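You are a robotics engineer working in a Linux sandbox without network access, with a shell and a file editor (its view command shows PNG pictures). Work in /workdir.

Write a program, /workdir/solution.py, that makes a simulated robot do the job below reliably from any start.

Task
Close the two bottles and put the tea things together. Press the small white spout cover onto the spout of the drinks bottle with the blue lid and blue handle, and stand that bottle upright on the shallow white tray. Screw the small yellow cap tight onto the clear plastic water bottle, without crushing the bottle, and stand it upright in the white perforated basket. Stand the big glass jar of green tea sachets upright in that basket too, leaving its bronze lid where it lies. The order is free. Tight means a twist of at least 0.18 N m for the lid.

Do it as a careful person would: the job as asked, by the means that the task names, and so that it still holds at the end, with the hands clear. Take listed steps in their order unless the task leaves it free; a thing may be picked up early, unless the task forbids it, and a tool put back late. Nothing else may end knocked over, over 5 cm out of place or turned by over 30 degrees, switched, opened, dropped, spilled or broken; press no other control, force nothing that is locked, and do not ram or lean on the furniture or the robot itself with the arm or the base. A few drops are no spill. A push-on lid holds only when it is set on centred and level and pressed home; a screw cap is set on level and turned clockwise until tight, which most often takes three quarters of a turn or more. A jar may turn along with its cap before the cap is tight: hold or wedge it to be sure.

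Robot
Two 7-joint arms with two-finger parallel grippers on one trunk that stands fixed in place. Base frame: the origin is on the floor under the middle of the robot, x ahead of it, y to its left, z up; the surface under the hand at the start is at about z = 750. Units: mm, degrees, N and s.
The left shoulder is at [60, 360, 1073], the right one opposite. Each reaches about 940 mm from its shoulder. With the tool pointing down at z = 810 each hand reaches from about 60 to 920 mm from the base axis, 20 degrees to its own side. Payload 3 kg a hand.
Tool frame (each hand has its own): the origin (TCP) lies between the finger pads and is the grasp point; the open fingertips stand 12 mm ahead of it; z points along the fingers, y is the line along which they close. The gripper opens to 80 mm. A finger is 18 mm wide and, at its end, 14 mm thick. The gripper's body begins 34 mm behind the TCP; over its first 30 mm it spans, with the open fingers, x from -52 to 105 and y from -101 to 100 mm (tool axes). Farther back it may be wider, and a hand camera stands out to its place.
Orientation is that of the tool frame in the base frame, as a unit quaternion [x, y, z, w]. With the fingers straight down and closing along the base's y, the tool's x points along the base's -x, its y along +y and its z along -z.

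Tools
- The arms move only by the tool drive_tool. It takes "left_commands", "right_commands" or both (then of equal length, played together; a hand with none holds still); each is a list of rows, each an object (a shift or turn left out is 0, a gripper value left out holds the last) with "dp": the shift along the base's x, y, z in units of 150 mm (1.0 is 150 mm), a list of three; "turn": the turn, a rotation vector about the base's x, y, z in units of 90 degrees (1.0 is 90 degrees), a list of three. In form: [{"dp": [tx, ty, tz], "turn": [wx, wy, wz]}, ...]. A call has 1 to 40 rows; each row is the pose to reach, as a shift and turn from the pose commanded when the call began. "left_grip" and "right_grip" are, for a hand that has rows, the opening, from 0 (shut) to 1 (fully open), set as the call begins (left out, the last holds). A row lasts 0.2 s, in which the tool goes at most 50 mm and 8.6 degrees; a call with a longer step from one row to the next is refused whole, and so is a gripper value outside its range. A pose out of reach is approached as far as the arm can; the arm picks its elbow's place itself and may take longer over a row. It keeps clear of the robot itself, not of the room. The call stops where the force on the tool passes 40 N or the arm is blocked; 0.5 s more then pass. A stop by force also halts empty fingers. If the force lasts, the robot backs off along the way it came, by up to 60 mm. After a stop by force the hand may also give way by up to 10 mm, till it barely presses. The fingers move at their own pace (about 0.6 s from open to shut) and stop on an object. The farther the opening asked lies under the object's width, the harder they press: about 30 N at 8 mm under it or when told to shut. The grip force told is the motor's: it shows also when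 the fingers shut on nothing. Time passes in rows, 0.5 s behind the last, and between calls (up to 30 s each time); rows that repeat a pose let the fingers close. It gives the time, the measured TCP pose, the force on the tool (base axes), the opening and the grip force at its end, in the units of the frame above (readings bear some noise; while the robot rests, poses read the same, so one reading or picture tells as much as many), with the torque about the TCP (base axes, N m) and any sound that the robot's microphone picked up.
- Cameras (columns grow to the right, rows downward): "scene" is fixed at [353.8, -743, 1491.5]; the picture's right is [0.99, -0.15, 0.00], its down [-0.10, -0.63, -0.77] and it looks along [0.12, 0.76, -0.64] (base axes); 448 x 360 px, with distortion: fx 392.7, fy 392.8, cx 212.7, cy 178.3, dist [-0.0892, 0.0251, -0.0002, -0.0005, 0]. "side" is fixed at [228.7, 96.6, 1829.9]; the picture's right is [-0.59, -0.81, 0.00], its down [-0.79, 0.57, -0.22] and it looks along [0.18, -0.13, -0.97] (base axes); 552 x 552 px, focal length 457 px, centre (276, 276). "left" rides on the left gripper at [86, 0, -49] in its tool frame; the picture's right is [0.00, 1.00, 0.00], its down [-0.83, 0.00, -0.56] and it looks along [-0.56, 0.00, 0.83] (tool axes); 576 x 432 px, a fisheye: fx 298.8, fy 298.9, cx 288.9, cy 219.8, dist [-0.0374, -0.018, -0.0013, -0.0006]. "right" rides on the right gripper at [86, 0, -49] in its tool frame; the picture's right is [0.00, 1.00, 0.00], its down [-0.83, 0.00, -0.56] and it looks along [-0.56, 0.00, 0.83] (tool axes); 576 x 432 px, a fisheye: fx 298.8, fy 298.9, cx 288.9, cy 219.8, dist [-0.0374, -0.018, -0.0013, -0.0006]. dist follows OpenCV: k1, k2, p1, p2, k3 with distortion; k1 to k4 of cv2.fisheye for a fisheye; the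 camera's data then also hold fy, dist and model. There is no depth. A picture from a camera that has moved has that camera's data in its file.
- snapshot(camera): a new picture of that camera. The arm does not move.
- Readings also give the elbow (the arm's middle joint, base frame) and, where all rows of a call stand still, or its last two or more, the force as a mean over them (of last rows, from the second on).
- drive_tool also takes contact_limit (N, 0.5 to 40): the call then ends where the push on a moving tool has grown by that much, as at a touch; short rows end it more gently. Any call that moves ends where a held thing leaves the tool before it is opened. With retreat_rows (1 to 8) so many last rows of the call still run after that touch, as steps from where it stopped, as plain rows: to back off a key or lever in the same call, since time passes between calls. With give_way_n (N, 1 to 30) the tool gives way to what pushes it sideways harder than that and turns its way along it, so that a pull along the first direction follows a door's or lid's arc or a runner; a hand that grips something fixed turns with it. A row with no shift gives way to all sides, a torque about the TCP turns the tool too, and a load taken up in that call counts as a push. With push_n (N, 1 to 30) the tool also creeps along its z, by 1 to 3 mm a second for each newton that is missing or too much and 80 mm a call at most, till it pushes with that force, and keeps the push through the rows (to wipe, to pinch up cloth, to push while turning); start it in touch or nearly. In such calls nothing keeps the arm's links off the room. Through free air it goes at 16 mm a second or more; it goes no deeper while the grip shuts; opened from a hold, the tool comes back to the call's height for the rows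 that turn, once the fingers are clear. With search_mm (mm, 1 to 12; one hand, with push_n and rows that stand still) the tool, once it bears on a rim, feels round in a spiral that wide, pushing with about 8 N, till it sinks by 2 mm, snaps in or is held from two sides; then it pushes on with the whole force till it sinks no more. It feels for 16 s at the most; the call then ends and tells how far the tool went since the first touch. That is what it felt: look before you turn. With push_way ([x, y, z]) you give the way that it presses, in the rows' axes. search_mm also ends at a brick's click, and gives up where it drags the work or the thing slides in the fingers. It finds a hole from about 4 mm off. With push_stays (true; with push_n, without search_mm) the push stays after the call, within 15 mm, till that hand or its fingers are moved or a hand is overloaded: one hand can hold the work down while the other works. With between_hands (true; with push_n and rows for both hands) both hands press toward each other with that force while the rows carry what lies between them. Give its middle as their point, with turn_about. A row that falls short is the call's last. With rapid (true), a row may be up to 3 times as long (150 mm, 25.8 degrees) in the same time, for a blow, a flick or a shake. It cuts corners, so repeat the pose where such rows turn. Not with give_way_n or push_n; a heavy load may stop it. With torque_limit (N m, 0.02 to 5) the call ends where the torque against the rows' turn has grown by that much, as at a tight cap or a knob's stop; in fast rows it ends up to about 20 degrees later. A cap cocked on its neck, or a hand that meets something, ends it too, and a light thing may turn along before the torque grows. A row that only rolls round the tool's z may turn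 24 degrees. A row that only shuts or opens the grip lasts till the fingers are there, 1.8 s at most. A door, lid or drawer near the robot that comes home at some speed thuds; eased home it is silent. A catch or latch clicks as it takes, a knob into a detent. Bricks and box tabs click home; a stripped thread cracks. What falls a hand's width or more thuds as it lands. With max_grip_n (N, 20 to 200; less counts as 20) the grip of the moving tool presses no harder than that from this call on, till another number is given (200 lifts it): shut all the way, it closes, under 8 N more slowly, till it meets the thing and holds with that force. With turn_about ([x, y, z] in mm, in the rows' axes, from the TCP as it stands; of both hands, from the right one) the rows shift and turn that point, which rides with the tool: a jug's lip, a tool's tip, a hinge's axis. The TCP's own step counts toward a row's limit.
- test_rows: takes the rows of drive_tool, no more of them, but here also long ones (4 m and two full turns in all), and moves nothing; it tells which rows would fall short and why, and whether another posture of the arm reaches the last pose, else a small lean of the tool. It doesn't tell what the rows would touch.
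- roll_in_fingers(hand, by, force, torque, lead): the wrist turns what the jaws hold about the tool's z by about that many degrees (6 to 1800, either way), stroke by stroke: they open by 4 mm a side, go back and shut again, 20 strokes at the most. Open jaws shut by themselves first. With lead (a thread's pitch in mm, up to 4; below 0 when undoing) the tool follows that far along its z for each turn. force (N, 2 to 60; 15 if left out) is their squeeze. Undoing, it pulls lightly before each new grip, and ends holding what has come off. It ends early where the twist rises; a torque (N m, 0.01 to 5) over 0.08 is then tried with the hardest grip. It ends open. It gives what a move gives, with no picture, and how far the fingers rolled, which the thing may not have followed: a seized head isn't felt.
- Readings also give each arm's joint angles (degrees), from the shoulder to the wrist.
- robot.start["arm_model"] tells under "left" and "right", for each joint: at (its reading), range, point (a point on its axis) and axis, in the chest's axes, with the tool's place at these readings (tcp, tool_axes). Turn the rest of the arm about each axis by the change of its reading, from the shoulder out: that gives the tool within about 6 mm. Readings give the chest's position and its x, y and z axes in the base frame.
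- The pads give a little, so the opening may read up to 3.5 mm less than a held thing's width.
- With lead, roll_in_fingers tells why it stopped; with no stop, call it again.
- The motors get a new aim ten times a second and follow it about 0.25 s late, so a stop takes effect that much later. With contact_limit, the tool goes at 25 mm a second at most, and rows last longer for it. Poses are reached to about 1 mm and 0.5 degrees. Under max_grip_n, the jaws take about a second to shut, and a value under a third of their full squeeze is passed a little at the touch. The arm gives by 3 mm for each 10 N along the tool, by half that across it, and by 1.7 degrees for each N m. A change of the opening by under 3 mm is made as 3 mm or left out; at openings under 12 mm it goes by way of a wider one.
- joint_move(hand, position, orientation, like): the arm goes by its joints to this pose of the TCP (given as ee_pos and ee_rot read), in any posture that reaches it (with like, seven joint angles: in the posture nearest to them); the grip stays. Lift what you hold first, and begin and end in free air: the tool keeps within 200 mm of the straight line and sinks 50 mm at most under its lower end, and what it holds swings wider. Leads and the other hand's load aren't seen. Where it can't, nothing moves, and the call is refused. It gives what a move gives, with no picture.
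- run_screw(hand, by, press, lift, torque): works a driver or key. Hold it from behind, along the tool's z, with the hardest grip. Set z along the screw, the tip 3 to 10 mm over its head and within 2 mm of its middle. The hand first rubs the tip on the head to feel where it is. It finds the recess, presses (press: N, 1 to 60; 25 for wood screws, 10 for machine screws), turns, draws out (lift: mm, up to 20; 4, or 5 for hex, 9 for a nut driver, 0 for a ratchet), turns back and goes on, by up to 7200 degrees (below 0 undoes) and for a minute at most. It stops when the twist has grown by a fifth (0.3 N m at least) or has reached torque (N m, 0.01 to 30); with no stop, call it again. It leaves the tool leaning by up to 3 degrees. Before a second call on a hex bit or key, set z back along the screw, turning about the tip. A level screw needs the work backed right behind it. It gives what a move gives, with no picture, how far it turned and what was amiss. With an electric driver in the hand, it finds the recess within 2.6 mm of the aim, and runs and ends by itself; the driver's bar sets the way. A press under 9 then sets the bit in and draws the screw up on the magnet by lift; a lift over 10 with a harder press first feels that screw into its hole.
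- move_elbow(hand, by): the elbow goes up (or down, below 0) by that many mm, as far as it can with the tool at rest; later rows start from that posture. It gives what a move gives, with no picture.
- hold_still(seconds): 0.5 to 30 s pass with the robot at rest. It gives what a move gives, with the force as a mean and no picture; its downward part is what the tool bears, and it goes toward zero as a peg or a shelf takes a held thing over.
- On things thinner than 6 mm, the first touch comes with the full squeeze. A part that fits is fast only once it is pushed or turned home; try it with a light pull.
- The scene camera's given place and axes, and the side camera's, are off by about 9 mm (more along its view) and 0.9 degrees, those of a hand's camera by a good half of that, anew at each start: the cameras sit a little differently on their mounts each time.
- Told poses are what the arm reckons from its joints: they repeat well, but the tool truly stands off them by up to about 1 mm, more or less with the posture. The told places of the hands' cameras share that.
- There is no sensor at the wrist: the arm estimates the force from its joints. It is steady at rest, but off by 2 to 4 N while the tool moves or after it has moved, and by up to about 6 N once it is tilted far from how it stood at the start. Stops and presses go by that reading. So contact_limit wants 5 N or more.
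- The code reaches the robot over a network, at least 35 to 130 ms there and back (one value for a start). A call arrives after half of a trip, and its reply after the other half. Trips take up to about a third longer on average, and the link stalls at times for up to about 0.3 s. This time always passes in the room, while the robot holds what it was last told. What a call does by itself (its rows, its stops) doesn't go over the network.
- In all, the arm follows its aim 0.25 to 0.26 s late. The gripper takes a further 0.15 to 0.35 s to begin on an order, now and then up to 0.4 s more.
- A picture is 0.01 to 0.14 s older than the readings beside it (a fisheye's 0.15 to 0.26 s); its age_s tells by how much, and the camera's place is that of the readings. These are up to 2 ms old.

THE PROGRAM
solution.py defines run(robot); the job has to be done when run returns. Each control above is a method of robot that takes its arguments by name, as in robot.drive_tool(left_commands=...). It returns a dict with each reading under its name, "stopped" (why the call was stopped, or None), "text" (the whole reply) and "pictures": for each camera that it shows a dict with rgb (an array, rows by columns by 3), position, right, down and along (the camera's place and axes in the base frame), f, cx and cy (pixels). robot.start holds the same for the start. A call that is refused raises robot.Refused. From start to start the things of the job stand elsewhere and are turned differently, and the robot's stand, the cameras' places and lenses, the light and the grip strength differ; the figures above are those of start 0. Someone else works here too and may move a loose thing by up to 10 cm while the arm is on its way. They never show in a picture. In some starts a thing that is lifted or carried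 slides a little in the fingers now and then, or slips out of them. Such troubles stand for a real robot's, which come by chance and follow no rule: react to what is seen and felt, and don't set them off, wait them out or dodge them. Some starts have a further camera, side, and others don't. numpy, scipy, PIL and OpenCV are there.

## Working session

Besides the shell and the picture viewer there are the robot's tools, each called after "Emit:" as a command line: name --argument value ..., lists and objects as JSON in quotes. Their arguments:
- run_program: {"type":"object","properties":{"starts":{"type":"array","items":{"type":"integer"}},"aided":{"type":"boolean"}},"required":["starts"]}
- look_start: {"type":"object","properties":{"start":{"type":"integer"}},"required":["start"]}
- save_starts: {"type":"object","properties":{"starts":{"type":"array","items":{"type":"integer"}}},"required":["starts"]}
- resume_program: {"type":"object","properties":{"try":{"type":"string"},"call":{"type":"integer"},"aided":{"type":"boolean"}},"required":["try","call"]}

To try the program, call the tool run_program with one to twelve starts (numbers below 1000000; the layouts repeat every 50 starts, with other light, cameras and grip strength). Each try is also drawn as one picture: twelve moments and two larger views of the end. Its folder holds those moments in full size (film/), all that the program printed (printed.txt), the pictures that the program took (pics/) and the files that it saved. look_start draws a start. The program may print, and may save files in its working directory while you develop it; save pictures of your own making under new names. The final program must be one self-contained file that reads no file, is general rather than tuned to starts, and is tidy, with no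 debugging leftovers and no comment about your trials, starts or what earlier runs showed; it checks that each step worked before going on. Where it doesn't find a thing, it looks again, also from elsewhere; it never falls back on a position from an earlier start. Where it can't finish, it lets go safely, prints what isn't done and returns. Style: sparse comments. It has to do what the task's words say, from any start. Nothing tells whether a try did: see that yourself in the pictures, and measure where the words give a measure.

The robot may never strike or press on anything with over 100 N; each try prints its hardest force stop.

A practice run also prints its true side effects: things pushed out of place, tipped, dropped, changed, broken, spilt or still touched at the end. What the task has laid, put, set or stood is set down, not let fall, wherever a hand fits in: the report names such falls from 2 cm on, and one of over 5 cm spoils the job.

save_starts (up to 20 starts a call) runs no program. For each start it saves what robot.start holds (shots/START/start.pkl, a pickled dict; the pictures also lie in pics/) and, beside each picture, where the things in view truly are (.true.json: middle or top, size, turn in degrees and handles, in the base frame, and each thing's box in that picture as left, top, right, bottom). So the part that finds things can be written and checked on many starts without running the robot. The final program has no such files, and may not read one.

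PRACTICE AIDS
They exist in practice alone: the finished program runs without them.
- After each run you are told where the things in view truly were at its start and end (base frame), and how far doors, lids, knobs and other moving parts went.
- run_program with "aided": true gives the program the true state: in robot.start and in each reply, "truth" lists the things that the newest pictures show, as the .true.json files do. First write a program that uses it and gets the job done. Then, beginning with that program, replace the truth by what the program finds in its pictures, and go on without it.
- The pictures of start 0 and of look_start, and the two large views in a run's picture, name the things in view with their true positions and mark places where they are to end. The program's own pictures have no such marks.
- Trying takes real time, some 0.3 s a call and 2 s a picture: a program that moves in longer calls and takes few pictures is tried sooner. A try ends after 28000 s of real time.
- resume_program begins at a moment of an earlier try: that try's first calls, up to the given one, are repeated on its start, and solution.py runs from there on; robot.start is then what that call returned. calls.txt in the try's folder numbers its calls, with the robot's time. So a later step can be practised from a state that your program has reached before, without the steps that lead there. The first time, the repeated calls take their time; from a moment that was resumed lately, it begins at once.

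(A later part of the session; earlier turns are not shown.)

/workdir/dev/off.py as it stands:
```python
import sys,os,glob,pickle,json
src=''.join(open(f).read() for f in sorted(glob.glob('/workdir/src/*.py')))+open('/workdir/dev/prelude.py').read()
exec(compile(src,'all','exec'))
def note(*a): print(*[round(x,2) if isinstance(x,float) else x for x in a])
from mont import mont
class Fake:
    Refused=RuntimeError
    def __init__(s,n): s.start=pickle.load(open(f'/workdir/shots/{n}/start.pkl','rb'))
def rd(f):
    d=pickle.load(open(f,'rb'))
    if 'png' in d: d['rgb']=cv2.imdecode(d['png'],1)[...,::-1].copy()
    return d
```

```bash
cd /workdir; grep -vE "^\S+ +(water/capped|blue/spout|litter)" runs/028_start64/log.txt | grep -E "STEP|SETBACK|MOVED|STOP|LOST|set down|transfer|DROP|HEARD|confirm|TILT|T  | T " | cut -c1-230
```

```text
[30|61] STEP screw the cap tight onto the water bottle
[30|61] transfer water left [-15.  30.   0.] [-15.  30.   0.] [905.9 158.3] [598.   -7.5]
[37|92] set down water True [ 0.4  0.1  0.2 -0.1  0.2] 26.0
[49|113] MOVED lid [729.0, 149.0, 816.0] -> [486.0, 60.0, 846.0] yaw -90.0 -49.0 tilt 70 L [490.2, 66.9, 848.6] R [260.1, -529.6, 1150.5]
[50|115] DROP cap [490.   67.5 848.3  60.  -70. ]
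[50|115] SETBACK dropped on purpose File "solution.py", line 1833, in fetch2
[70|155] STEP screw the cap tight onto the water bottle
[72|163]   see cap [507.8  99.2]  TILT 180 yaw 0 score 1.99 [21.8 39.2] 
[72|163] SETBACK the cap has moved or turned over grasp = self.take(hand, name, way)
[95|215]   see cap [507.   96.9]  TILT 180 yaw 0 score 2.04 [2.] [21.  36.9] 
[95|215] STEP stand up the fallen cap
[95|215] transfer cap right [30. 30.  0.] [105. -46.   0.] [507.   96.9] [485.   -7.5]
[97|227]   see cap [509.8  97.7]  TILT 180 yaw 0 score 1.99 [23.8 37.7] 
[100|232] MOVED lid [486.0, 60.0, 846.0] -> [508.0, 96.0, 757.0] yaw -49.0 16.0 tilt 180 L [259.8, 530.2, 1149.1] R [509.9, 97.1, 766.5]
[101|240] MOVED lid [508.0, 96.0, 757.0] -> [487.0, -17.0, 785.0] yaw 16.0 59.0 tilt 104 L [259.7, 530.2, 1149.2] R [484.5, -7.5, 785.8]
[102|242] set down cap True [0.4 0.5 1.  0.1 0.1] 30.7
[103|244] MOVED lid [487.0, -17.0, 767.0] -> [496.0, -9.0, 766.0] yaw 59.0 -170.0 tilt 90 L [259.8, 530.2, 1149.1] R [485.4, -7.0, 767.8]
[127|298]   see cap [492.1  -9.8]  TILT 90 yaw 279 score 2.73 [2.7] [ 0.1 -0.8] 
[127|298] STEP stand up the fallen cap
[127|298] SETBACK the cap can't be carried there now ~~~~~~~~~~~~~~~^^^^^^^^^^^^^^^^^^^^^^^^^^^^^^^^^^^^^^^^^^^^^^^^^^^^^^^^^^^^^^^^^^^^^^^^^^^^^^^^^^^^^^^^
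[143|333]   see cap [492.3  -9.7]  TILT 90 yaw 280 score 2.73 [2.7] [ 0.3 -0.7] 
[143|333] STEP stand the jar in the basket
[143|333] transfer jar right [ 0. 20. -1.] [45. 20. -1.] [857.5 -38.7] [ 484.4 -295.8]
[149|355] MOVED big glass jar [856.0, -37.0, 850.0] -> [502.0, -279.0, 934.0] yaw -91.0 -35.0 tilt 13 L [260.0, 529.7, 1150.2] R [511.6, -324.4, 1041.3]
[149|355] MOVED white plastic basket [481.0, -339.0, 790.0] -> [436.0, -389.0, 790.0] yaw -93.0 -86.0 tilt 0 L [260.0, 529.7, 1150.2] R [511.6, -324.4, 1041.3]
[151|356]   confirm basket 0.04 0.07 25.0 [-4.   1.1  0.   2.6  0. ]
[152|362] MOVED big glass jar [502.0, -279.0, 934.0] -> [790.0, -103.0, 851.0] yaw -34.0 -77.0 tilt 1 L [260.0, 530.0, 1150.1] R [813.6, -93.6, 1040.8]
[152|362] STOP stopped in row 29 (right hand): the held thing left the tool; the commanded pose is now the measured one
[152|362] LOST right [ 813.6  -93.6 1040.8   -0.    19.8] F [-0.1, -0.7, 0.7] M [0.08, -0.05, 0.02] gap 0.0 gf 29.8 q [ -6  46  42  70 -43  59  40] stopped in row 29 (right hand): the held thing left the tool; the comm
[153|362] MOVED big glass jar [790.0, -103.0, 851.0] -> [783.0, -100.0, 853.0] yaw -77.0 -77.0 tilt 4 L [260.0, 530.0, 1150.1] R [813.6, -93.6, 1040.8]
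[153|362]     T jar [783.0, -100.0, 853.0] yaw -77.0 tilt 4 [748.0, 959.0]
[154|365] MOVED big glass jar [783.0, -100.0, 853.0] -> [790.0, -101.0, 850.0] yaw -77.0 -77.0 tilt 0 L [260.0, 529.9, 1150.1] R [813.9, -93.6, 960.3]
[155|366] set down jar True [ 0.1 -0.2 22.8  0.  -0. ] 0.0
[156|367] set down jar True [ 0.1 -0.4 22.6 -0.1  0.3] 0.0
[159|372] SETBACK the jar slipped out of the fingers ~~~~~~~~~~~~~^^^^^^^^^^^^^^^^^^^^^^^^^^^^^^^^^^^^^^^^^^^^^^^^^^^^^^^^^^^^^^^^^^^^^
[182|428]   see cap [492.3  -9.7]  TILT 90 yaw 280 score 2.76 [2.8] [ 0.3 -0.7] 
[182|428] STEP stand the jar in the basket
[182|428] transfer jar right [30.  0.  1.] [-15.   0.   1.] [ 790.6 -102. ] [ 434.6 -345.1]
[190|450]   confirm basket 0.38 0.37 48.0 [ 1.4 -0.4  0.   0.1  0. ]
[192|454] set down jar True [-0.1  0.5  4.6 -0.1 -0.2] 3.7
[211|495]   see cap [492.1  -9.5]  TILT 90 yaw 279 score 2.72 [2.7] [ 0.1 -0.5] 
[211|495] STEP stand the drinks bottle on the tray
[211|495] transfer blue right [30.  0.  0.] [30.  0.  0.] [ 787.4 -216. ] [548.7 250.5]
[219|518]   confirm tray 0.41 0.41 28.0 [-0.   0.5  0.   0.6  0. ]
[221|522] set down blue True [-0.3  0.2  0.  -0.3  0. ] 10.5
[243|574]   see cap [491.6  -9.3]  TILT 90 yaw 278 score 2.71 [2.7] [-0.4 -0.3] 
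[243|574] STEP press the cover onto the spout
[243|574] transfer cover left [ 75. -30.   0.] [ 60. -30.   0.] [689.5  39.3] [735.  142.5]
[252|597] set down cover True [ 0.   0.  -0.1  0.  -0. ] 22.6
[263|618] MOVED white spout cover [736.0, 143.0, 766.0] -> [712.0, 164.0, 767.0] yaw -106.0 -125.0 tilt 70 L [735.1, 142.0, 835.1] R [260.5, -529.5, 1150.2]
[263|618] STOP stopped in row 3 (left hand): the held thing left the tool; the commanded pose is now the measured one
[263|618] SETBACK the left arm was stopped on its way: stopped in row 3 (left hand): the held thing left the tool; the commanded pose is now the measured one ~~~~~~~~~~~~~^^^^^^^^^^^^^^^^^^^^^^^^^^
[265|628] MOVED white spout cover [712.0, 164.0, 767.0] -> [712.0, 164.0, 762.0] yaw -125.0 -134.0 tilt 90 L [665.4, 180.1, 1130.0] R [260.5, -529.6, 1150.1]
[286|670]   see cap [492.3  -9.8]  TILT 90 yaw 280 score 2.72 [2.7] [ 0.3 -0.8] 
[286|670]   see cover [712.7 163.1]  TILT 90 yaw -42 score 2.04 [ 0.7  0.6  0.3 -0.4  0.6  0.3 -0.1  2.   0.6  0.9] [ 0.7 -0.9] 
[286|670] STEP stand up the fallen cover
[286|670] transfer cover left [-45. -30.   0.] [ 15. -30.   0.] [712.7 163.1] [642.  102.5]
[288|685]   see cover [712.3 164.2]  TILT 90 yaw -43 score 2.09 [0.3 0.2] 
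[290|686]   see cover [712.5 164. ]  TILT 90 yaw -44 score 2.26 [0.5 0. ] 
[294|698] set down cover True [-0.2  0.4  0.2  0.4  0.2] 22.0
[297|707] transfer cover left [ 15. -46.   0.] [-120.   30.    0.] [641.5 102.5] [760.  117.5]
[299|713]   see cover [642.4 103.8]  TILT 90 yaw 16 score 2.03 [0.4 0.8] 
[301|714]   see cover [643.5 104.4]  TILT 90 yaw 18 score 1.9 [1.5 1.4] 
[304|726] MOVED white spout cover [641.0, 104.0, 761.0] -> [731.0, 99.0, 782.0] yaw -72.0 154.0 tilt 152 L [731.1, 103.1, 786.1] R [260.0, -530.3, 1149.0]
[305|729] MOVED white spout cover [731.0, 99.0, 782.0] -> [758.0, 114.0, 782.0] yaw 154.0 128.0 tilt 165 L [759.7, 117.7, 785.8] R [260.0, -530.3, 1149.1]
[306|731] set down cover True [ 0.2  0.6  4.4 -0.1 -0.2] 22.3
[331|780]   see cap [492.3  -9.7]  TILT 90 yaw 280 score 2.76 [2.8] [ 0.3 -0.7] 
[331|780] STEP press the cover onto the spout
[333|790]   see cover [759.9 122.7]  TILT 180 yaw -117 score 2.6 [1.9 8.7] 
[333|790] SETBACK the cover has moved or turned over grasp = self.take(hand, name, way)
[356|842]   see cap [492.1  -9.4]  TILT 90 yaw 280 score 2.72 [2.7] [ 0.1 -0.4] 
[356|842]   see cover [761.  120.4]  TILT 180 yaw -117 score 2.34 [2.3] [3.  6.4] 
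[356|842] STEP stand up the fallen cover
[356|842] transfer cover left [ 60. -30.   0.] [-120.   30.    0.] [761.  120.4] [760.  117.5]
[358|852]   see cover [760.9 121.5]  TILT 180 yaw -117 score 2.41 [2.9 7.5] 
[361|854]   see cover [761.  122.5]  TILT 180 yaw -117 score 2.56 [3.  8.5] 
[364|859] MOVED white spout cover [758.0, 114.0, 768.0] -> [760.0, 121.0, 766.0] yaw 128.0 133.0 tilt 180 L [761.0, 122.4, 766.6] R [259.9, -530.1, 1149.6]
[365|867] MOVED white spout cover [760.0, 121.0, 766.0] -> [762.0, 115.0, 769.0] yaw 133.0 15.0 tilt 153 L [760.1, 118.5, 786.8] R [259.9, -530.1, 1149.6]
[366|871] MOVED white spout cover [762.0, 115.0, 769.0] -> [755.0, 110.0, 770.0] yaw 15.0 -37.0 tilt 134 L [760.2, 118.6, 785.2] R [259.8, -530.1, 1149.6]
[367|872] set down cover True [ 0.2  1.  17.2 -0.2  0.1] 21.7
[368|873] set down cover True [ 0.7  0.9 17.1 -0.2  0.3] 21.7
[369|881] MOVED white spout cover [756.0, 110.0, 769.0] -> [763.0, 122.0, 767.0] yaw -38.0 88.0 tilt 173 L [760.6, 121.0, 787.1] R [259.9, -530.2, 1149.5]
[370|884] MOVED white spout cover [763.0, 122.0, 767.0] -> [762.0, 121.0, 768.0] yaw 88.0 137.0 tilt 160 L [763.1, 123.9, 788.5] R [259.7, -530.1, 1149.6]
[371|885] set down cover True [-1.  -0.2 21.6 -0.2 -0.2] 21.7
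[372|886] set down cover True [-1.5 -0.3 21.6 -0.2 -0.2] 21.7
[373|888] MOVED white spout cover [760.0, 121.0, 768.0] -> [752.0, 112.0, 765.0] yaw 137.0 127.0 tilt 180 L [761.0, 122.4, 788.6] R [259.8, -530.1, 1149.6]
[374|890] SETBACK something is in the way under the cover ~~~~~~~~~~~~~^^^^^^^^^^^^^^^^^^^^^
[391|927]   see cap [491.9  -9.3]  TILT 90 yaw 279 score 2.68 [2.7] [-0.1 -0.3] 
[391|927] STEP stand up the fallen cap
[391|927] SETBACK the cap can't be carried there now ~~~~~~~~~~~~~~~^^^^^^^^^^^^^^^^^^^^^^^^^^^^^^^^^^^^^^^^^^^^^^^^^^^^^^^^^^^^^^^^^^^^^^^^^^^^^^^^^^^^^^^^
[413|985]   see cap [492.   -9.9]  TILT 90 yaw 280 score 2.75 [2.7] [-0.  -0.9] 
[413|985] STEP stand up the fallen cap
[413|985] SETBACK the cap can't be carried there now ~~~~~~~~~~~~~~~^^^^^^^^^^^^^^^^^^^^^^^^^^^^^^^^^^^^^^^^^^^^^^^^^^^^^^^^^^^^^^^^^^^^^^^^^^^^^^^^^^^^^^^^
[429|1021]   see cap [491.9 -10.2]  TILT 90 yaw 281 score 2.74 [2.7] [-0.1 -1.2] 
[429|1021] STEP press the cover onto the spout
[431|1031]   see cover [751.8 112.1]  TILT 180 yaw 0 score 2.6 [-0.2  0.1] 
[431|1031] SETBACK the cover has moved or turned over grasp = self.take(hand, name, way)
[454|1086]   see cap [492.3  -9.7]  TILT 90 yaw 280 score 2.75 [2.8] [ 0.3 -0.7] 
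[454|1086]   see cover [751.8 111.8]  TILT 180 yaw 0 score 2.23 [2.2] [-0.2 -0.2] 
[454|1086] STEP stand up the fallen cover
[454|1086] transfer cover left [ 75. -46.   0.] [75. 15.  0.] [751.8 111.8] [785.  192.5]
[456|1097]   see cover [751.4 112.9]  TILT 180 yaw 0 score 2.03 [-0.6  0.9] 
[458|1098]   see cover [751.4 113.3]  TILT 180 yaw 0 score 1.7 [-0.6  1.3] 
[462|1108] MOVED white spout cover [751.0, 112.0, 766.0] -> [785.0, 191.0, 784.0] yaw 127.0 144.0 tilt 119 L [785.1, 191.5, 785.8] R [260.2, -530.3, 1149.7]
[463|1111] set down cover True [-0.3 -0.2  3.8 -0.2 -0.1] 22.0
[464|1113] MOVED white spout cover [785.0, 192.0, 768.0] -> [791.0, 187.0, 762.0] yaw 143.0 167.0 tilt 90 L [784.7, 192.3, 769.8] R [260.1, -530.3, 1149.7]
[485|1156]   see cap [492.3  -9.7]  TILT 90 yaw 281 score 2.69 [2.7] [ 0.3 -0.7] 
[485|1156]   see cover [790.3 187. ]  TILT 90 yaw 77 score 2.84 [2.8] [-0.7  0. ] 
[485|1156] STEP stand up the fallen cover
[485|1156] SETBACK the cover can't be carried there now ~~~~~~~~~~~~~~~^^^^^^^^^^^^^^^^^^^^^^^^^^^^^^^^^^^^^^^^^^^^^^^^^^^^^^^^^^^^^^^^^^^^^^^^^^^^^^^^^^^^^^^^
[503|1205]   see cap [492.   -9.7]  TILT 90 yaw 281 score 2.73 [2.7] [-0.  -0.7] 
[503|1205]   see cover [790.1 186.9]  TILT 90 yaw 78 score 2.85 [2.9] [-0.9 -0.1] 
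[503|1205] STEP stand up the fallen cover
[503|1205] SETBACK the cover can't be carried there now ~~~~~~~~~~~~~~~^^^^^^^^^^^^^^^^^^^^^^^^^^^^^^^^^^^^^^^^^^^^^^^^^^^^^^^^^^^^^^^^^^^^^^^^^^^^^^^^^^^^^^^^
[525|1262]   see cap [492.2  -9.8]  TILT 90 yaw 280 score 2.79 [2.8] [ 0.2 -0.8] 
[525|1262]   see cover [790.4 186.7]  TILT 90 yaw 78 score 2.76 [2.8] [-0.6 -0.3] 
[525|1262] STEP stand up the fallen cover
[525|1262] SETBACK the cover can't be carried there now ~~~~~~~~~~~~~~~^^^^^^^^^^^^^^^^^^^^^^^^^^^^^^^^^^^^^^^^^^^^^^^^^^^^^^^^^^^^^^^^^^^^^^^^^^^^^^^^^^^^^^^^
[544|1313]   see cap [492.   -9.7]  TILT 90 yaw 280 score 2.74 [2.7] [-0.  -0.7] 
[544|1313]   see cover [790.  186.6]  TILT 90 yaw 78 score 2.82 [2.8] [-1.  -0.4] 
[544|1313] STEP stand up the fallen cap
[544|1313] SETBACK the cap can't be carried there now ~~~~~~~~~~~~~~~^^^^^^^^^^^^^^^^^^^^^^^^^^^^^^^^^^^^^^^^^^^^^^^^^^^^^^^^^^^^^^^^^^^^^^^^^^^^^^^^^^^^^^^^
[566|1365]   see cap [492.2  -9.2]  TILT 90 yaw 280 score 2.72 [2.7] [ 0.2 -0.2] 
[566|1365]   see cover [790.6 186.8]  TILT 90 yaw 77 score 2.8 [2.8] [-0.4 -0.2] 
[566|1365] STEP stand up the fallen cap
[566|1365] SETBACK the cap can't be carried there now ~~~~~~~~~~~~~~~^^^^^^^^^^^^^^^^^^^^^^^^^^^^^^^^^^^^^^^^^^^^^^^^^^^^^^^^^^^^^^^^^^^^^^^^^^^^^^^^^^^^^^^^
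[585|1406]   see cap [491.9  -9.9]  TILT 90 yaw 281 score 2.71 [2.7] [-0.1 -0.9] 
[585|1406]   see cover [790.1 186.4]  TILT 90 yaw 76 score 2.83 [2.8] [-0.9 -0.6] 
[585|1406] STEP stand up the fallen cover
[585|1406] SETBACK the cover can't be carried there now ~~~~~~~~~~~~~~~^^^^^^^^^^^^^^^^^^^^^^^^^^^^^^^^^^^^^^^^^^^^^^^^^^^^^^^^^^^^^^^^^^^^^^^^^^^^^^^^^^^^^^^^
[607|1464]   see cap [492.   -9.6]  TILT 90 yaw 280 score 2.7 [2.7] [-0.  -0.6] 
[607|1464]   see cover [790.1 186.9]  TILT 90 yaw 77 score 2.84 [2.8] [-0.9 -0.1] 
[607|1464] STEP stand up the fallen cap
[607|1464] SETBACK the cap can't be carried there now ~~~~~~~~~~~~~~~^^^^^^^^^^^^^^^^^^^^^^^^^^^^^^^^^^^^^^^^^^^^^^^^^^^^^^^^^^^^^^^^^^^^^^^^^^^^^^^^^^^^^^^^
[626|1507]   see cap [492.2 -10.2]  TILT 90 yaw 281 score 2.64 [2.6] [ 0.2 -1.2] 
[626|1507]   see cover [790.  186.5]  TILT 90 yaw 76 score 2.74 [2.7] [-1.  -0.5] 
```

View /workdir/runs/028_start64/film.png

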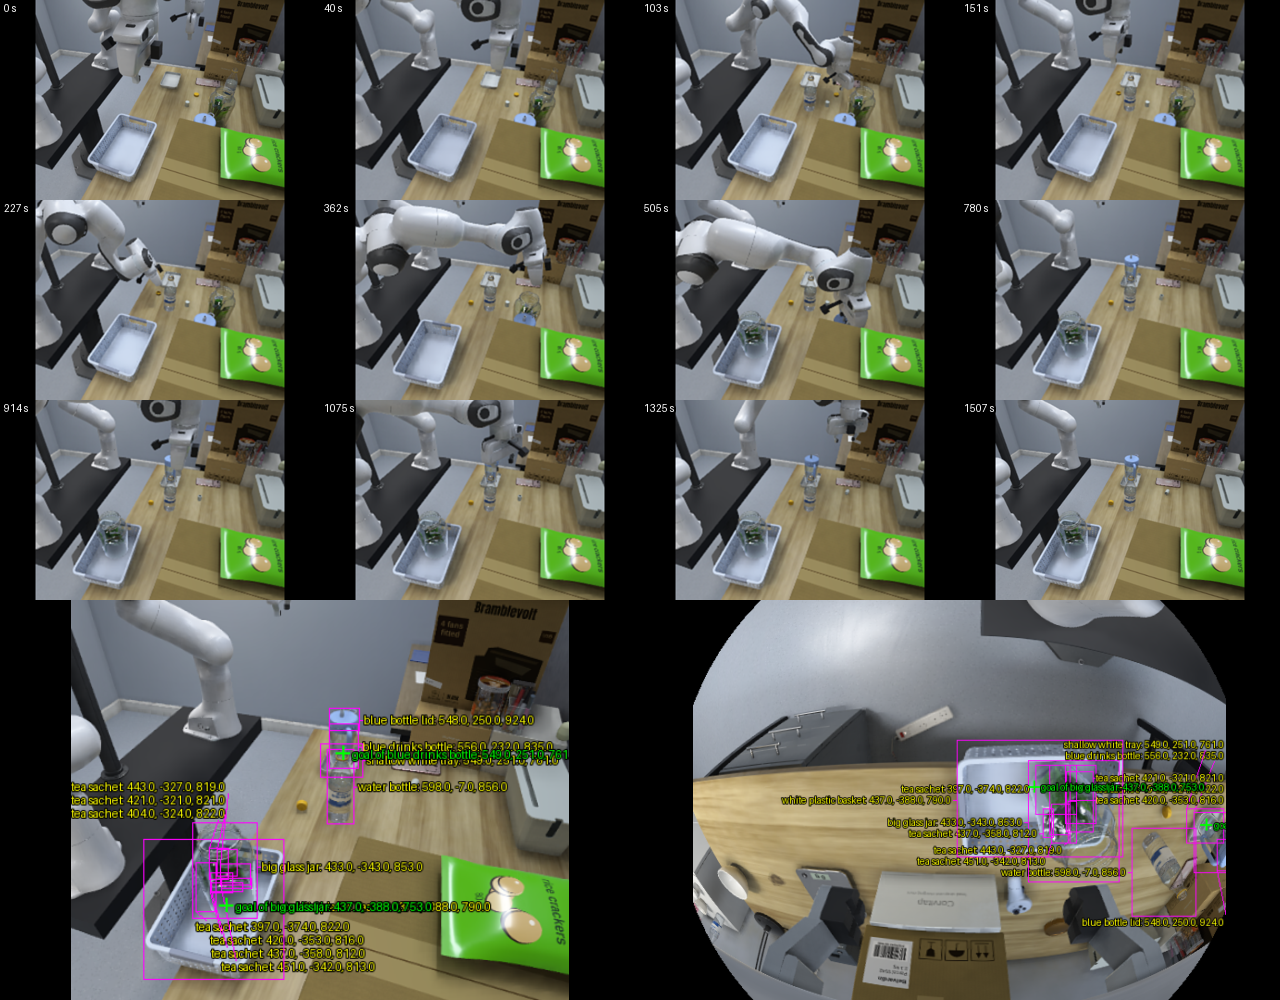

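```bash
cd /workdir; for s in 55 58; do echo == $s; grep -E "STEP|SETBACK|MOVED|STOP|LOST|set down|transfer|DROP|HEARD|confirm|TILT|slide" runs/028_start$s/log.txt | grep -v "STOP the twist" | cut -c1-170; done
```

```text
== 55
[30|58] STEP screw the cap tight onto the water bottle
[30|58] transfer water left [60.  0.  0.] [60.  0.  0.] [777.7 293. ] [448. 370.]
[38|92] set down water True [ 1.1  0.1  2.9  0.3 -0.1] 25.5
[49|115] MOVED lid [530.0, 200.0, 817.0] -> [568.0, 186.0, 1014.0] yaw -90.0 138.0 tilt 43 L [567.7, 181.9, 1019.9] R [259.9, -530.1, 1150.2]
[50|119] MOVED lid [568.0, 186.0, 1014.0] -> [345.0, 151.0, 757.0] yaw 138.0 59.0 tilt 0 L [589.7, 169.2, 898.5] R [259.9, -530.2, 1150.2]
[50|119] HEARD ['heard: thud']
[50|119] STOP stopped in row 16 (left hand): the held thing left the tool; the commanded pose is now the measured one
[52|122] DROP cap [ 590.   170.   856.2 -165.   -70. ]
[52|122] SETBACK dropped on purpose File "solution.py", line 1833, in fetch2
[69|160] STEP screw the cap tight onto the water bottle
[77|179] MOVED lid [345.0, 151.0, 817.0] -> [585.0, 167.0, 852.0] yaw 59.0 138.0 tilt 69 L [590.0, 169.9, 855.6] R [259.4, -529.2, 1149.9]
[78|181] MOVED lid [585.0, 167.0, 852.0] -> [614.0, 183.0, 756.0] yaw 138.0 78.0 tilt 180 L [590.1, 170.0, 855.8] R [259.4, -529.3, 1149.9]
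[78|181] DROP cap [590.  170.  856.3  30.  -70. ]
[78|181] SETBACK dropped on purpose File "solution.py", line 1833, in fetch2
[98|226] STEP stand the jar in the basket
[98|226] transfer jar left [-30.   0.  -1.] [-30.   0.  -1.] [653.9  11.3] [ 322.6 -109.8]
[105|246]   confirm basket 0.51 0.51 58.0 [0.1 1.4 0.  0.3 0. ]
[107|251] set down jar True [ 0.4 -0.2  0.2  0.1 -0.1] 4.9
[126|291] STEP stand the drinks bottle on the tray
[126|291] transfer blue right [30.  0.  0.] [30.  0.  0.] [ 622.4 -209.1] [328.6 293.5]
[135|315]   confirm tray 0.45 0.45 23.0 [-0.3 -0.8  0.   0.6  0. ]
[137|319] set down blue True [-0.3  0.8  0.6  0.1 -0.2] 10.8
[156|360] STEP press the cover onto the spout
[165|378] MOVED white spout cover [489.0, 89.0, 825.0] -> [570.0, 5.0, 762.0] yaw -90.0 52.0 tilt 90 L [260.6, 529.7, 1150.1] R [570.7, 33.9, 802.1]
[165|378] STOP stopped in row 13 (right hand): the held thing left the tool; the commanded pose is now the measured one
[168|391] DROP cover [590.  20. 795. -60. -70.]
[168|391] SETBACK dropped on purpose File "solution.py", line 1833, in fetch2
[188|435]   see cover [568.9   5.1]  TILT 90 yaw 323 score 2.0 [ 0.8  0.4  0.7  0.3  0.7 -0.9  2.   0.6  0.9] [-1.1  1.1] 
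[188|435] STEP stand up the fallen cover
[188|435] transfer cover right [-30. -46.   0.] [ 0. 30.  0.] [568.9   5.1] [635.  20.]
[190|450]   see cover [570.7   3.4]  TILT 90 yaw 322 score 2.0 [ 0.7 -0.6] 
[193|453]   see cover [570.2   4.2]  TILT 90 yaw 322 score 1.98 [0.2 0.2] 
[197|463] STOP stopped in row 22 (right hand): the held thing left the tool; the commanded pose is now the measured one
[197|463] LOST right [619.1  19.6 787.3 -11.7  20.6] F [-2.0, -2.8, -1.1] M [0.23, -0.27, 0.1] gap 0.0 gf 24.0 q [ 31  42   4 104 -44  25  83] stopped in row 22 (right ha
[200|467] SETBACK the cover didn't arrive: stopped in row 22 (right hand): the held thing left the tool; the commanded pose is now the measured one ~~~~~~~~~~^^^^^^^^^^^^
[217|504]   see cover [628.8  16.8]  TILT 90 yaw 347 score 2.6 [2.6] [-0.2  0.8] 
[217|504] STEP stand up the fallen cover
[217|504] transfer cover right [165.  30.   0.] [150. -46.   0.] [628.8  16.8] [635.  20.]
[220|521]   see cover [629.   16.4]  TILT 90 yaw 347 score 2.04 [0.  0.4] 
[224|532] MOVED white spout cover [629.0, 16.0, 762.0] -> [640.0, 17.0, 783.0] yaw 77.0 16.0 tilt 14 L [260.1, 529.4, 1149.9] R [634.9, 20.2, 785.4]
[225|534] set down cover True [0.  0.2 2.9 0.2 0. ] 22.0
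[226|536] MOVED white spout cover [640.0, 17.0, 768.0] -> [633.0, 23.0, 765.0] yaw 16.0 23.0 tilt 0 L [260.1, 529.4, 1149.9] R [635.0, 20.2, 769.7]
[230|546] SETBACK there is no clear way for the right hand ~~~~~~~~~~~^^^^^^^^^^^^^^^^^^^^^^^^^
[253|600] STEP press the cover onto the spout
[263|619]   slide cover [-5.6 -3.2  3. ] 0.4 true [ 0.  -0.1  0.2] 1
[265|620]   slide cover [0.1 0.1 0.2] 0.43 true [ 0.2 -0.5  0.5] 0
[278|642] HEARD ['heard: snap']
[299|684] STEP screw the cap tight onto the water bottle
[299|684] transfer water left [-30.   0.   0.] [-30.   0.   0.] [448.1 372.3] [448. 345.]
[305|700] STOP stopped in row 5 (left hand): the held thing left the tool; the commanded pose is now the measured one
[305|700] LOST left [449.2 346.4 977.9 -30.   -0. ] F [-0.4, 1.2, 0.1] M [-0.11, -0.13, 0.04] gap 0.0 gf 23.5 q [-29 -23  32 154  17  47 -40] stopped in row 5 (left hand)
[307|703] MOVED water bottle [451.0, 364.0, 858.0] -> [448.0, 371.0, 856.0] yaw -165.0 -165.0 tilt 0 L [449.2, 346.4, 978.0] R [259.9, -529.3, 1150.2]
[308|704] SETBACK the water didn't arrive: stopped in row 5 (left hand): the held thing left the tool; the commanded pose is now the measured one ~~~~~~~~~~^^^^^^^^^^^^^^
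[328|745] STEP screw the cap tight onto the water bottle
[328|745] transfer water left [-60.   0.   0.] [-60.   0.   0.] [446.9 371.2] [448. 345.]
[335|764] set down water True [ 0.2  0.3  0.  -0.  -0. ] 25.5
[340|774]   see cap [614.1 184.1]  TILT 180 yaw 0 score 1.92 [0.1 1.1] 
[340|774] SETBACK the cap has moved or turned over grasp = self.take(hand, name, way)
[357|813]   see cap [613.5 183.9]  TILT 180 yaw 0 score 2.73 [2.7] [-0.5  0.9] 
[357|813] STEP stand up the fallen cap
[357|813] transfer cap left [-45.  30.   0.] [-45. -46.   0.] [613.5 183.9] [610. 195.]
[359|823]   see cap [613.1 183.8]  TILT 180 yaw 0 score 1.99 [-0.9  0.8] 
[363|834] MOVED lid [614.0, 183.0, 757.0] -> [603.0, 203.0, 781.0] yaw 78.0 55.0 tilt 104 L [610.7, 195.3, 785.5] R [259.7, -529.9, 1150.3]
[364|836] set down cap True [-0.2 -0.3  4.3 -0.   0.2] 30.4
[365|838] MOVED lid [603.0, 202.0, 767.0] -> [609.0, 200.0, 766.0] yaw 55.0 47.0 tilt 90 L [609.7, 194.8, 771.1] R [259.8, -529.9, 1150.3]
[383|878]   see cap [608.4 200.6]  TILT 90 yaw 138 score 2.45 [2.4] [-0.6  0.6] 
[383|878] STEP stand up the fallen cap
[383|878] transfer cap left [-45.  15.   0.] [-45. -30.   0.] [608.4 200.6] [610. 195.]
[385|888]   see cap [608.8 200.1]  TILT 90 yaw 137 score 2.1 [-0.2  0.1] 
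[390|898] MOVED lid [609.0, 200.0, 766.0] -> [610.0, 195.0, 786.0] yaw 47.0 29.0 tilt 45 L [610.2, 195.0, 785.5] R [259.8, -529.8, 1149.8]
[391|901] set down cap True [-0.6 -0.4 -1.3  0.2  0. ] 30.8
[392|903] MOVED lid [609.0, 195.0, 765.0] -> [613.0, 191.0, 756.0] yaw 29.0 22.0 tilt 0 L [609.4, 194.6, 765.6] R [259.8, -529.7, 1149.8]
[410|942] STEP screw the cap tight onto the water bottle
[427|975]   slide cap [-0.3 -1.1 -0.4] 0.49 true [-0.7 -1.3 -0.1] 0
[429|976]   slide cap [-0.  -0.1  0.4] 0.4 true [-0.6 -1.2  0.1] 0
[432|982] STOP stopped in row 5 (left hand): it sank and bears again, or is held from two sides; the commanded pose is now the measured one
[462|1072] STEP stand the water bottle in the basket
[462|1072] transfer water left [-45.   0.   0.] [-45.   0.   0.] [447.1 346.4] [ 289.  -218.4]
[470|1095]   confirm basket 0.5 0.5 39.0 [-0.4  1.8  0.  -0.2  0. ]
[472|1100] set down water True [ 0.1 -0.9 -0.3 -0.2  0.2] 30.8
== 58
[30|58] STEP screw the cap tight onto the water bottle
[30|58] transfer water left [-30.   0.   0.] [-30.   0.   0.] [795.3 169.1] [473. 145.]
[38|90] set down water True [0.  0.2 0.8 0.1 0. ] 25.5
[49|112] MOVED lid [679.0, 150.0, 816.0] -> [544.0, 52.0, 865.0] yaw -90.0 170.0 tilt 70 L [540.3, 44.7, 867.6] R [259.7, -530.1, 1150.1]
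[50|114] HEARD ['heard: thud']
[50|114] DROP cap [ 540.    45.   867.5 -120.   -70. ]
[50|114] SETBACK dropped on purpose File "solution.py", line 1833, in fetch2
[67|151] STEP screw the cap tight onto the water bottle
[67|151] transfer water left [-30.   0.   0.] [-30.   0.   0.] [469.5 146.6] [448. 195.]
[74|170] set down water True [ 0.  -0.3  0.1  0.1 -0.1] 25.5
[77|177] MOVED water bottle [470.0, 147.0, 856.0] -> [448.0, 195.0, 856.0] yaw -138.0 -137.0 tilt 0 L [260.0, 529.3, 1149.7] R [260.3, -530.5, 1149.7]
[79|183]   see cap [523.9  14.5]  TILT 180 yaw 0 score 1.85 [-20.1 -37.5] 
[79|183] SETBACK the cap has moved or turned over grasp = self.take(hand, name, way)
[99|230]   see cap [523.4  16.2]  TILT 180 yaw 0 score 2.63 [2.6] [-20.6 -35.8] 
[99|230] STEP stand up the fallen cap
[99|230] transfer cap left [-90.  30.   0.] [-75. -46.   0.] [523.4  16.2] [535.  95.]
[101|242]   see cap [523.2  14.7]  TILT 180 yaw 0 score 1.75 [-20.8 -37.3] 
[104|247] MOVED lid [544.0, 52.0, 865.0] -> [524.0, 16.0, 757.0] yaw 170.0 105.0 tilt 180 L [523.4, 14.7, 766.6] R [260.0, -529.8, 1150.9]
[105|253] MOVED lid [524.0, 16.0, 757.0] -> [532.0, 105.0, 784.0] yaw 105.0 153.0 tilt 104 L [534.3, 94.9, 785.8] R [260.0, -530.0, 1150.8]
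[106|256] set down cap True [ 0.1  0.   1.3 -0.3 -0.2] 30.8
[107|257] MOVED lid [532.0, 105.0, 767.0] -> [544.0, 103.0, 766.0] yaw 153.0 17.0 tilt 90 L [535.1, 95.0, 768.1] R [260.0, -530.0, 1150.8]
[125|297]   see cap [543.7 102.9]  TILT 90 yaw 107 score 2.5 [2.5] [-0.3 -0.1] 
[125|297] STEP stand up the fallen cap
[125|297] transfer cap left [-75. -15.   0.] [-75. -15.   0.] [543.7 102.9] [536.  15.]
[127|310]   see cap [543.7  99.7]  TILT 90 yaw 108 score 2.02 [-0.3 -3.3] 
[129|311]   see cap [544.1  99.5]  TILT 90 yaw 105 score 2.02 [ 0.1 -3.5] 
[133|321] set down cap True [ 0.3 -0.1 -0.3 -0.2 -0.1] 30.6
[136|330] transfer cap left [-75.  15.   0.] [-60. -30.   0.] [535.7  15.2] [535.  95.]
[138|338]   see cap [534.6  16.5]  TILT 90 yaw 108 score 2.04 [-0.4 -1.5] 
[142|347] MOVED lid [535.0, 17.0, 766.0] -> [535.0, 96.0, 784.0] yaw 17.0 -29.0 tilt 45 L [535.4, 95.3, 784.9] R [260.0, -529.5, 1149.6]
[143|350] set down cap True [-0.6 -0.8 -0.7 -0.3  0.1] 30.8
[144|351] MOVED lid [534.0, 96.0, 766.0] -> [544.0, 78.0, 756.0] yaw -29.0 -24.0 tilt 0 L [534.4, 94.2, 766.2] R [259.9, -529.5, 1149.6]
[165|399] STEP stand the jar in the basket
[165|399] transfer jar right [90.  0.  1.] [90.  0.  1.] [804.9 -41.1] [ 587.7 -169.3]
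[172|418]   confirm basket 0.55 0.55 55.0 [1.9 0.3 0.  0.3 0. ]
[174|423] set down jar True [ 0.1  0.3  1.  -0.2  0.1] 4.6
[193|464] STEP stand the drinks bottle on the tray
[193|464] transfer blue right [30. 10.  0.] [30. 10.  0.] [ 757.5 -172.2] [462.7 332.2]
[201|488]   confirm tray 0.48 0.48 35.0 [-1.3 -0.7  0.   0.1  0. ]
[203|492] set down blue True [-0.3  0.6 -0.1 -0.1  0.1] 11.0
[225|540] STEP press the cover onto the spout
[233|560] MOVED white spout cover [640.0, 40.0, 826.0] -> [825.0, 72.0, 792.0] yaw -90.0 121.0 tilt 70 L [815.0, 70.8, 794.5] R [260.4, -529.9, 1149.9]
[234|562] MOVED white spout cover [825.0, 72.0, 792.0] -> [828.0, 72.0, 762.0] yaw 121.0 90.0 tilt 90 L [815.0, 70.8, 794.5] R [260.4, -529.9, 1149.9]
[234|562] DROP cover [ 815.   70.  795. -180.  -70.]
[234|562] SETBACK dropped on purpose File "solution.py", line 1833, in fetch2
[256|612]   see cover [829.4  72. ]  TILT 90 yaw 1 score 2.44 [0.7 0.4 0.5 0.2 0.2 0.3 2.4 0.7 0.6] [1.4 0. ] 
[266|642] STEP stand up the fallen cover
[266|642] transfer cover left [ 0. 15.  0.] [-15.  15.   0.] [829.4  72. ] [682. 105.]
[268|655]   see cover [830.4  71.6]  TILT 90 yaw 0 score 2.31 [ 2.4 -0.4] 
[272|663] MOVED white spout cover [828.0, 72.0, 762.0] -> [828.0, 66.0, 762.0] yaw 90.0 90.0 tilt 90 L [830.7, 71.5, 766.2] R [260.3, -529.9, 1150.2]
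[273|664] SETBACK there is no way to carry the cover ~~~~~~~~~~~~~^^^^^^^^^^^^
[296|721]   see cover [829.3  66.1]  TILT 90 yaw 1 score 2.89 [2.9] [1.3 0.1] 
[296|721] STEP stand up the fallen cover
[296|721] transfer cover left [-180.  -15.    0.] [-150.  -15.    0.] [829.3  66.1] [682.  75.]
[299|739]   see cover [826.8  65.5]  TILT 90 yaw 0 score 1.78 [-1.2 -0.5] 
[302|741]   see cover [826.5  65. ]  TILT 90 yaw 0 score 1.79 [-1.5 -1. ] 
[306|752] set down cover True [-0.2  0.4 -0.1 -0.2  0.2] 22.3
[310|763] transfer cover left [-150.   30.    0.] [-135.  -46.    0.] [681.1  75.8] [685. 120.]
[313|770]   see cover [683.2  77. ]  TILT 90 yaw 30 score 1.66 [ 0.2 -0. ] 
[317|781] MOVED white spout cover [683.0, 77.0, 762.0] -> [689.0, 124.0, 784.0] yaw 120.0 111.0 tilt 166 L [685.3, 119.8, 786.1] R [259.4, -529.5, 1149.5]
[318|783] set down cover True [ 0.5  0.4  3.3  0.1 -0.1] 22.3
[319|785] MOVED white spout cover [689.0, 125.0, 768.0] -> [685.0, 118.0, 765.0] yaw 111.0 116.0 tilt 180 L [685.6, 120.3, 770.1] R [259.4, -529.4, 1149.5]
[353|870] STEP press the cover onto the spout
[355|877]   see cover [685.2 117.6]  TILT 180 yaw 45 score 2.41 [ 0.2 -0.4] 
[355|877] SETBACK the cover has moved or turned over grasp = self.take(hand, name, way)
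[378|929]   see cover [685.2 118.5]  TILT 180 yaw 45 score 2.08 [2.1] [0.2 0.5] 
[391|962] STEP stand up the fallen cover
[391|962] transfer cover left [-60.  15.   0.] [-90. -46.   0.] [685.2 118.5] [685. 120.]
[393|971]   see cover [684.6 117.8]  TILT 180 yaw 45 score 2.15 [-0.4 -0.2] 
[398|983] MOVED white spout cover [685.0, 118.0, 766.0] -> [686.0, 121.0, 785.0] yaw 116.0 83.0 tilt 119 L [685.5, 120.3, 785.2] R [259.3, -529.4, 1149.7]
[399|985] set down cover True [-0.3 -0.4  0.9  0.  -0.1] 22.8
[400|987] MOVED white spout cover [685.0, 121.0, 768.0] -> [691.0, 117.0, 762.0] yaw 83.0 2.0 tilt 90 L [684.7, 119.6, 767.8] R [259.3, -529.3, 1149.7]
[418|1030]   see cover [691.3 117.4]  TILT 90 yaw 92 score 2.39 [2.4] [0.3 0.4] 
[430|1070] STEP stand up the fallen cover
[430|1070] transfer cover left [-90.   0.   0.] [-90.   0.   0.] [691.3 117.4] [682. 105.]
[432|1081]   see cover [690.9 115.9]  TILT 90 yaw 92 score 2.07 [-0.1 -1.1] 
[434|1082]   see cover [690.6 114.7]  TILT 90 yaw 92 score 1.95 [-0.4 -2.3] 
[439|1091] set down cover True [ 0.2  0.2 -0.5  0.1 -0. ] 21.9
[445|1114] transfer cover left [-90.  30.   0.] [-90. -46.   0.] [681.7 104.8] [685. 120.]
[447|1121]   see cover [683.6 108.3]  TILT 90 yaw 92 score 1.91 [-0.4  0.3] 
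[452|1130] SETBACK there is no way to carry the cover ~~~~~~~~~~~~~^^^^^^^^^^^^^^^^^
[472|1178]   see cover [684.9 106.6]  TILT 90 yaw 92 score 2.44 [2.4] [ 0.9 -1.4] 
[472|1178] STEP screw the cap tight onto the water bottle
[472|1178] transfer water right [30.  0.  0.] [30.  0.  0.] [446.6 195.5] [423. 220.]
[479|1201] set down water True [ 0.1  0.2 -0.5  0.1  0.1] 25.5
[498|1240]   slide cap [0.  0.  0.9] 0.45 true [-0.5  0.1  0.5] 1
[500|1241]   slide cap [-0.2 -0.6  0.1] 0.47 true [0.3 0.2 0.1] 1
[506|1251] STOP stopped in row 5 (left hand): it sank and bears again, or is held from two sides; the commanded pose is now the measured one
[536|1346]   see cover [684.3 107.2]  TILT 90 yaw 93 score 2.3 [2.3] [ 0.3 -0.8] 
[536|1346] STEP stand the water bottle in the basket
[536|1346] transfer water right [30.  0.  0.] [30.  0.  0.] [423.8 221.4] [ 474.  -179.8]
[543|1368]   confirm basket 0.56 0.56 56.0 [ 2.3  0.5  0.  -0.2  0. ]
[545|1374] set down water True [-0.   0.4 -0.5  0.3  0.1] 31.1
[569|1432]   see cover [684.7 107. ]  TILT 90 yaw 92 score 2.42 [2.4] [ 0.7 -1. ] 
[569|1432] STEP stand up the fallen cover
[569|1432] transfer cover left [ 90. -46.   0.] [15. 30.  0.] [684.7 107. ] [685.  95.]
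[571|1443]   see cover [683.9 108.2]  TILT 90 yaw 93 score 1.67 [-0.1  0.2] 
[573|1444]   see cover [684.2 108.4]  TILT 90 yaw 93 score 1.57 [0.2 0.4] 
[576|1455] MOVED white spout cover [685.0, 108.0, 761.0] -> [690.0, 98.0, 784.0] yaw 3.0 -117.0 tilt 14 L [684.4, 95.1, 786.2] R [259.4, -529.7, 1149.2]
[577|1457] set down cover True [-0.3 -0.2  3.4 -0.2 -0. ] 22.3
[578|1459] MOVED white spout cover [690.0, 97.0, 768.0] -> [681.0, 95.0, 765.0] yaw -117.0 -109.0 tilt 0 L [685.8, 94.5, 770.2] R [259.4, -529.7, 1149.3]
[596|1501] STEP press the cover onto the spout
[607|1521]   slide cover [-0.6  0.4  1. ] 0.24 true [-0.5  0.8 -0.3] 0
[609|1522]   slide cover [-0.1  0.1  0.6] 0.26 true [-1.2  0.2  0.3] 0
[621|1541] HEARD ['heard: snap']
```

```bash
cd /workdir; cat dev/p4.py dev/rep.py dev/mock.py dev/mm.sh; nproc
```

```text
from mock import *
rng=np.random.default_rng(1); R=Counter(); t0=time.time()
for n in range(int(sys.argv[1]),30,4):
    job=make(n)
    if job is None: continue
    job.survey(); T=job.things
    def trial(name,tilt):
        old=T[name]; S=job.world.solids([name])
        for k in range(2):
            for _ in range(3000):
                t=Thing(name,(560,50)+rng.normal(0,130,2),rng.uniform(-180,180),tilt=tilt); c=np.array(t.columns())
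                if (S.plan_distance(c[:,:2]).min(-1)-c[:,2]).min()>0 and c[:,0].min()>job.world.corner[0]+20 and c[:,1].max()<job.world.corner[1]-20: break
            T[name]=t; goals=list(islice(job.roomy_spots(name,t.xy,HANDS),12))
            how='direct' if job.plan_transfer(name,goals,True) else 'relay' if job.plan_relay(name,goals,True) else 'nopick' if not any(np.isfinite(job.rate_ways(h,t,job.ways(h,name),target=name)).any() for h in HANDS) else 'no'
            R[name,tilt,how]+=1
            if how[:2]=='no': print(n,name,tilt,how,t.xy.round(),round(t.yaw),job.world.corner,S.plan_distance(t.xy).min().round(),len(goals),flush=True)
        T[name]=old
    T['water']=Thing('water',next(job.stations(*(lambda s:(s[0],np.linalg.norm(s[0]-T['water'].xy,axis=1)/150))(job.world.free_spots(33,['water'],25))))[0])
    T['jar']=job.slots('jar','basket')[0]; T['blue'].xy=T['tray'].xy; cover=T.pop('cover')
    trial('cap',180); trial('cap',90)
    T['water']=job.slots('water','basket')[0]; T.pop('cap'); T['cover']=cover
    trial('cover',180); trial('cover',90)
for k in sorted(R): print(k,R[k])
print(time.time()-t0)
"""The stand-in, begun from the state saved with a picture of a run."""
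from mock import *
import mock
def job_from(run,n):
    run='/workdir/runs/'+run
    f=[f for f in sorted(glob.glob(f'{run}/v*.pkl')) if int(os.path.basename(f)[1:4])<=n][-1]
    d=pickle.load(open(f,'rb'))
    job=Job(MRobot(int(run.split('start')[1])%30)); r=job.rig; r.job=job.eyes.job=job; job.target=None
    r.calls=0; r.bad=set(); r.room=(99,); r.worst=(0,)
    load_job(job,d['job']); job.eyes.true=World(); job.eyes.true.corner=job.world.corner
    r.state=dict(r.state,**d['state'])
    return job
def why(rig,hand,route,width=80,every=1):
    q,path,ok=rig.follow(hand,route); room=rig.clearance(hand,q,path,width)
    print(np.c_[path,np.degrees(q),room,100*rig.arms[hand].strain(q)][::every].round().astype(int),ok)
"""Kinematic stand-in for planning checks: python3 mock.py [-v] layouts (>=100: shuffled layouts)"""
from off import *
import off,time,inspect
V='-v' in sys.argv
if not V: off.note=lambda *a:None
off.st=lambda *a:None; off.tr=lambda *a:None
def truth(n):
    T={}
    for f in glob.glob(f'/workdir/shots/{n}/pics/*.true.json'):
        for t in json.load(open(f))['things']: T[t['name']]=t
    for f in sorted(glob.glob(f'/workdir/runs/*_start{n}/v*survey.pkl')+glob.glob(f'/workdir/runs/*_start{n+50}/v*survey.pkl'))[:10]:
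        for t in pickle.load(open(f,'rb'))['truth'] or []: T.setdefault(t['name'],t)
    th={k:true_thing(k,T) for k in NAMES}
    d=np.round((th['jar'].xy-[705,-38.5])/50)*50
    th['cap']=Thing('cap',d+[580,150]); th['cover']=Thing('cover',d+[540,40])
    return th,d
def base(d):
    w=World(); w.corner=np.array([250,445.])+d
    w.litter=[(637+d[0],304+d[1],4,64,27,17,0,805),(822+d[0],-200+d[1],0,35,30,17,0,805),(597+d[0],-385+d[1],0,56,22,17,0,805)]
    return w
def layout(n):
    if n<100:
        th,d=truth(n); w=base(d); w.things.update(th); return w if all(th.values()) else None
    rng=np.random.default_rng(n)
    while True:
        th,d=truth(rng.integers(30)); w=base(d); w.things.update({k:th[k] for k in('jar','cap','cover')}); ok=True
        for k in('basket','tray','water','blue'):
            for _ in range(30):
                t,e=truth(rng.integers(30)); t=t[k]
                if t is None: continue
                if k in BOXES and abs(e[0]-d[0])>50: continue
                t.xy=t.xy-e+d+rng.uniform(-25,25,2)
                if k=='blue': t.yaw=rng.uniform(-180,180); t.grip=turned(SPOUT,t.yaw)
                S=w.solids()
                if k in BOXES: g=S.plan_distance(t.xy+turned(mesh(*[np.linspace(-.5,.5,9)]*2)*BOXES[k][:2],t.yaw)).min()
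                else: g=min(S.plan_distance(np.array(c[:2])).min()-c[2] for c in t.columns())
                if g>(3 if k in BOXES else 8): w.things[k]=t; break
            else: ok=False
        if ok: return w
RNG=np.random.default_rng(int(os.environ.get('SEED',0)))
class MRobot(Fake):
    def snapshot(s,**k): pass
class MRig(Rig):
    def call(s,control,**a):
        S=s.state=dict(s.state,stopped=None,text=''); s.calls+=1
        h=a.get('hand') or ('left' if 'left_commands' in a else 'right'); arm=s.arms[h]; q=s.joints(h)
        who=[f.function for f in inspect.stack(0)[1:6]]
        if control=='joint_move': q=arm.solve(s.pose(h)[None],np.radians(a['like']))[0][0]
        if control=='move_elbow':
            ez=lambda q:arm.balls(q)[...,4,2]
            for _ in range(150):
                g=(ez(q+1e-3*np.eye(7))-ez(q)); q2,sh=arm.solve(s.pose(h)[None],np.clip(q+0.05*unit(g),arm.low,arm.high),30)
                if sh[0]>1: break
                q=q2[0]
        if control=='roll_in_fingers': S['fingers rolled']=230; S['stopped']='torque'
        if control=='drive_tool':
            g=a.get(h+'_grip')
            if g is not None: S[h+'_finger_gap']=g*80 if g>0 else 62 if 'steadying' in who else 30.5 if 'tighten' in who else s.job.width
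            if a.get('push_n',0)>15: s.heard+='snap'
            if 'tighten' in who: S[OTHER[h]+'_moment']=[0,0,S[OTHER[h]+'_moment'][2]-0.4]
            p0=np.array(S[h+'_ee_pos']); R0=Rotation.from_quat(S[h+'_ee_rot']); last=np.zeros(6); rows=a[h+'_commands']
            assert len(rows)<=40
            for r in rows:
                x=np.r_[r.get('dp',[0,0,0]),r.get('turn',[0,0,0])]
                assert np.linalg.norm((x-last)[:3])*150<=50 and (Rotation.from_rotvec(x[3:]*90,degrees=True)*Rotation.from_rotvec(last[3:]*90,degrees=True).inv()).magnitude()<=np.radians(8.6),(who,x,last); last=x
                p=p0+x[:3]*150
                if 'contact_limit' in a and ('set_down' in who or 'seat' in who): p[2]=max(p[2],p0[2]+rows[-1]['dp'][2]*150+(6 if 'set_down' in who else 4))
                S[h+'_ee_pos']=p; S[h+'_ee_rot']=(Rotation.from_rotvec(x[3:]*90,degrees=True)*R0).as_quat()
                pose=s.pose(h); s.angles[h]=pose[3:]; q,short=arm.solve(pose[None],q); q=q[0]
                if short[0]>3: s.bad.add(('short',who[2],who[3]))
                skip=[n for n in (s.job.load.get(h),s.job.target) if n]+(['water'] if 'steadying' in who else [])
                room=s.clearance(h,q,pose,s.gap(h),solids=s.world.solids(skip))
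                if room<s.room[0] and 'learn_room' not in who[:3]: s.room=(round(float(room)),*who[1:4])
            d=s.drift(h,q,pose)
            if d>s.worst[0] and pose[2]<1040 and 'steadying' not in who and pose[4]<70: s.worst=(round(float(d)),*who[2:5])
        S[h+'_joint angles']=np.degrees(q)
        return S
class MEyes(Eyes):
    def snap(s,h): return None
    def find_table(s,v): s.world.corner=s.true.corner; s.table=np.ones(1,bool)
    def find(s,v,n):
        if n not in s.things and n in s.true.things: s.things[n]=s.true.things.pop(n)
        if n in s.things: s.things[n].xy=s.things[n].xy+RNG.normal(0,1.5,2)
        return True
    def find_litter(s,v): s.world.litter=s.true.litter; return np.zeros(1,bool)
    def look(s,h,n):
        j=s.job; j.target=n
        if n=='blue' and 'press_cover' in [f.function for f in inspect.stack(0)[1:2]]: s.things[n].closed=True
        j.width=j.grip_of(n)[2]; s.things[n].xy=s.things[n].xy+RNG.normal(0,0.7,2); return s.things[n]
    def confirm(s,h,b): pass
    def slide(s,*a): return np.zeros(3)
off.Rig=MRig; off.Eyes=MEyes; off.calibrate=lambda v:None
def make(n):
    w=layout(n)
    if w is None: return None
    job=Job(MRobot(n%30)); r=job.rig; r.job=job.eyes.job=job; job.eyes.true=w; job.target=None; job.world.corner=w.corner
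    r.calls=0; r.bad=set(); r.room=(99,); r.worst=(0,)
    return job
if __name__=='__main__':
    for n in [int(a) for a in sys.argv[1:] if a[0]!='-']:
        job=make(n); t=time.time()
        if job is None: continue
        job.run(); r=job.rig
        print(n,'calls',r.calls,'room',*r.room,'| drift',*r.worst,r.bad or '','%.0fs'%(time.time()-t),flush=True)
#!/bin/bash
# mm.sh FROM TO
cd /workdir/dev; export OMP_NUM_THREADS=1 OPENBLAS_NUM_THREADS=1
timeout 570 python3 mock.py $(seq $1 2 $2) > /tmp/m1.txt 2>&1 &
timeout 570 python3 mock.py $(seq $(($1+1)) 2 $2) > /tmp/m2.txt 2>&1; wait; cat /tmp/m1.txt /tmp/m2.txt | cut -c1-170
2
```

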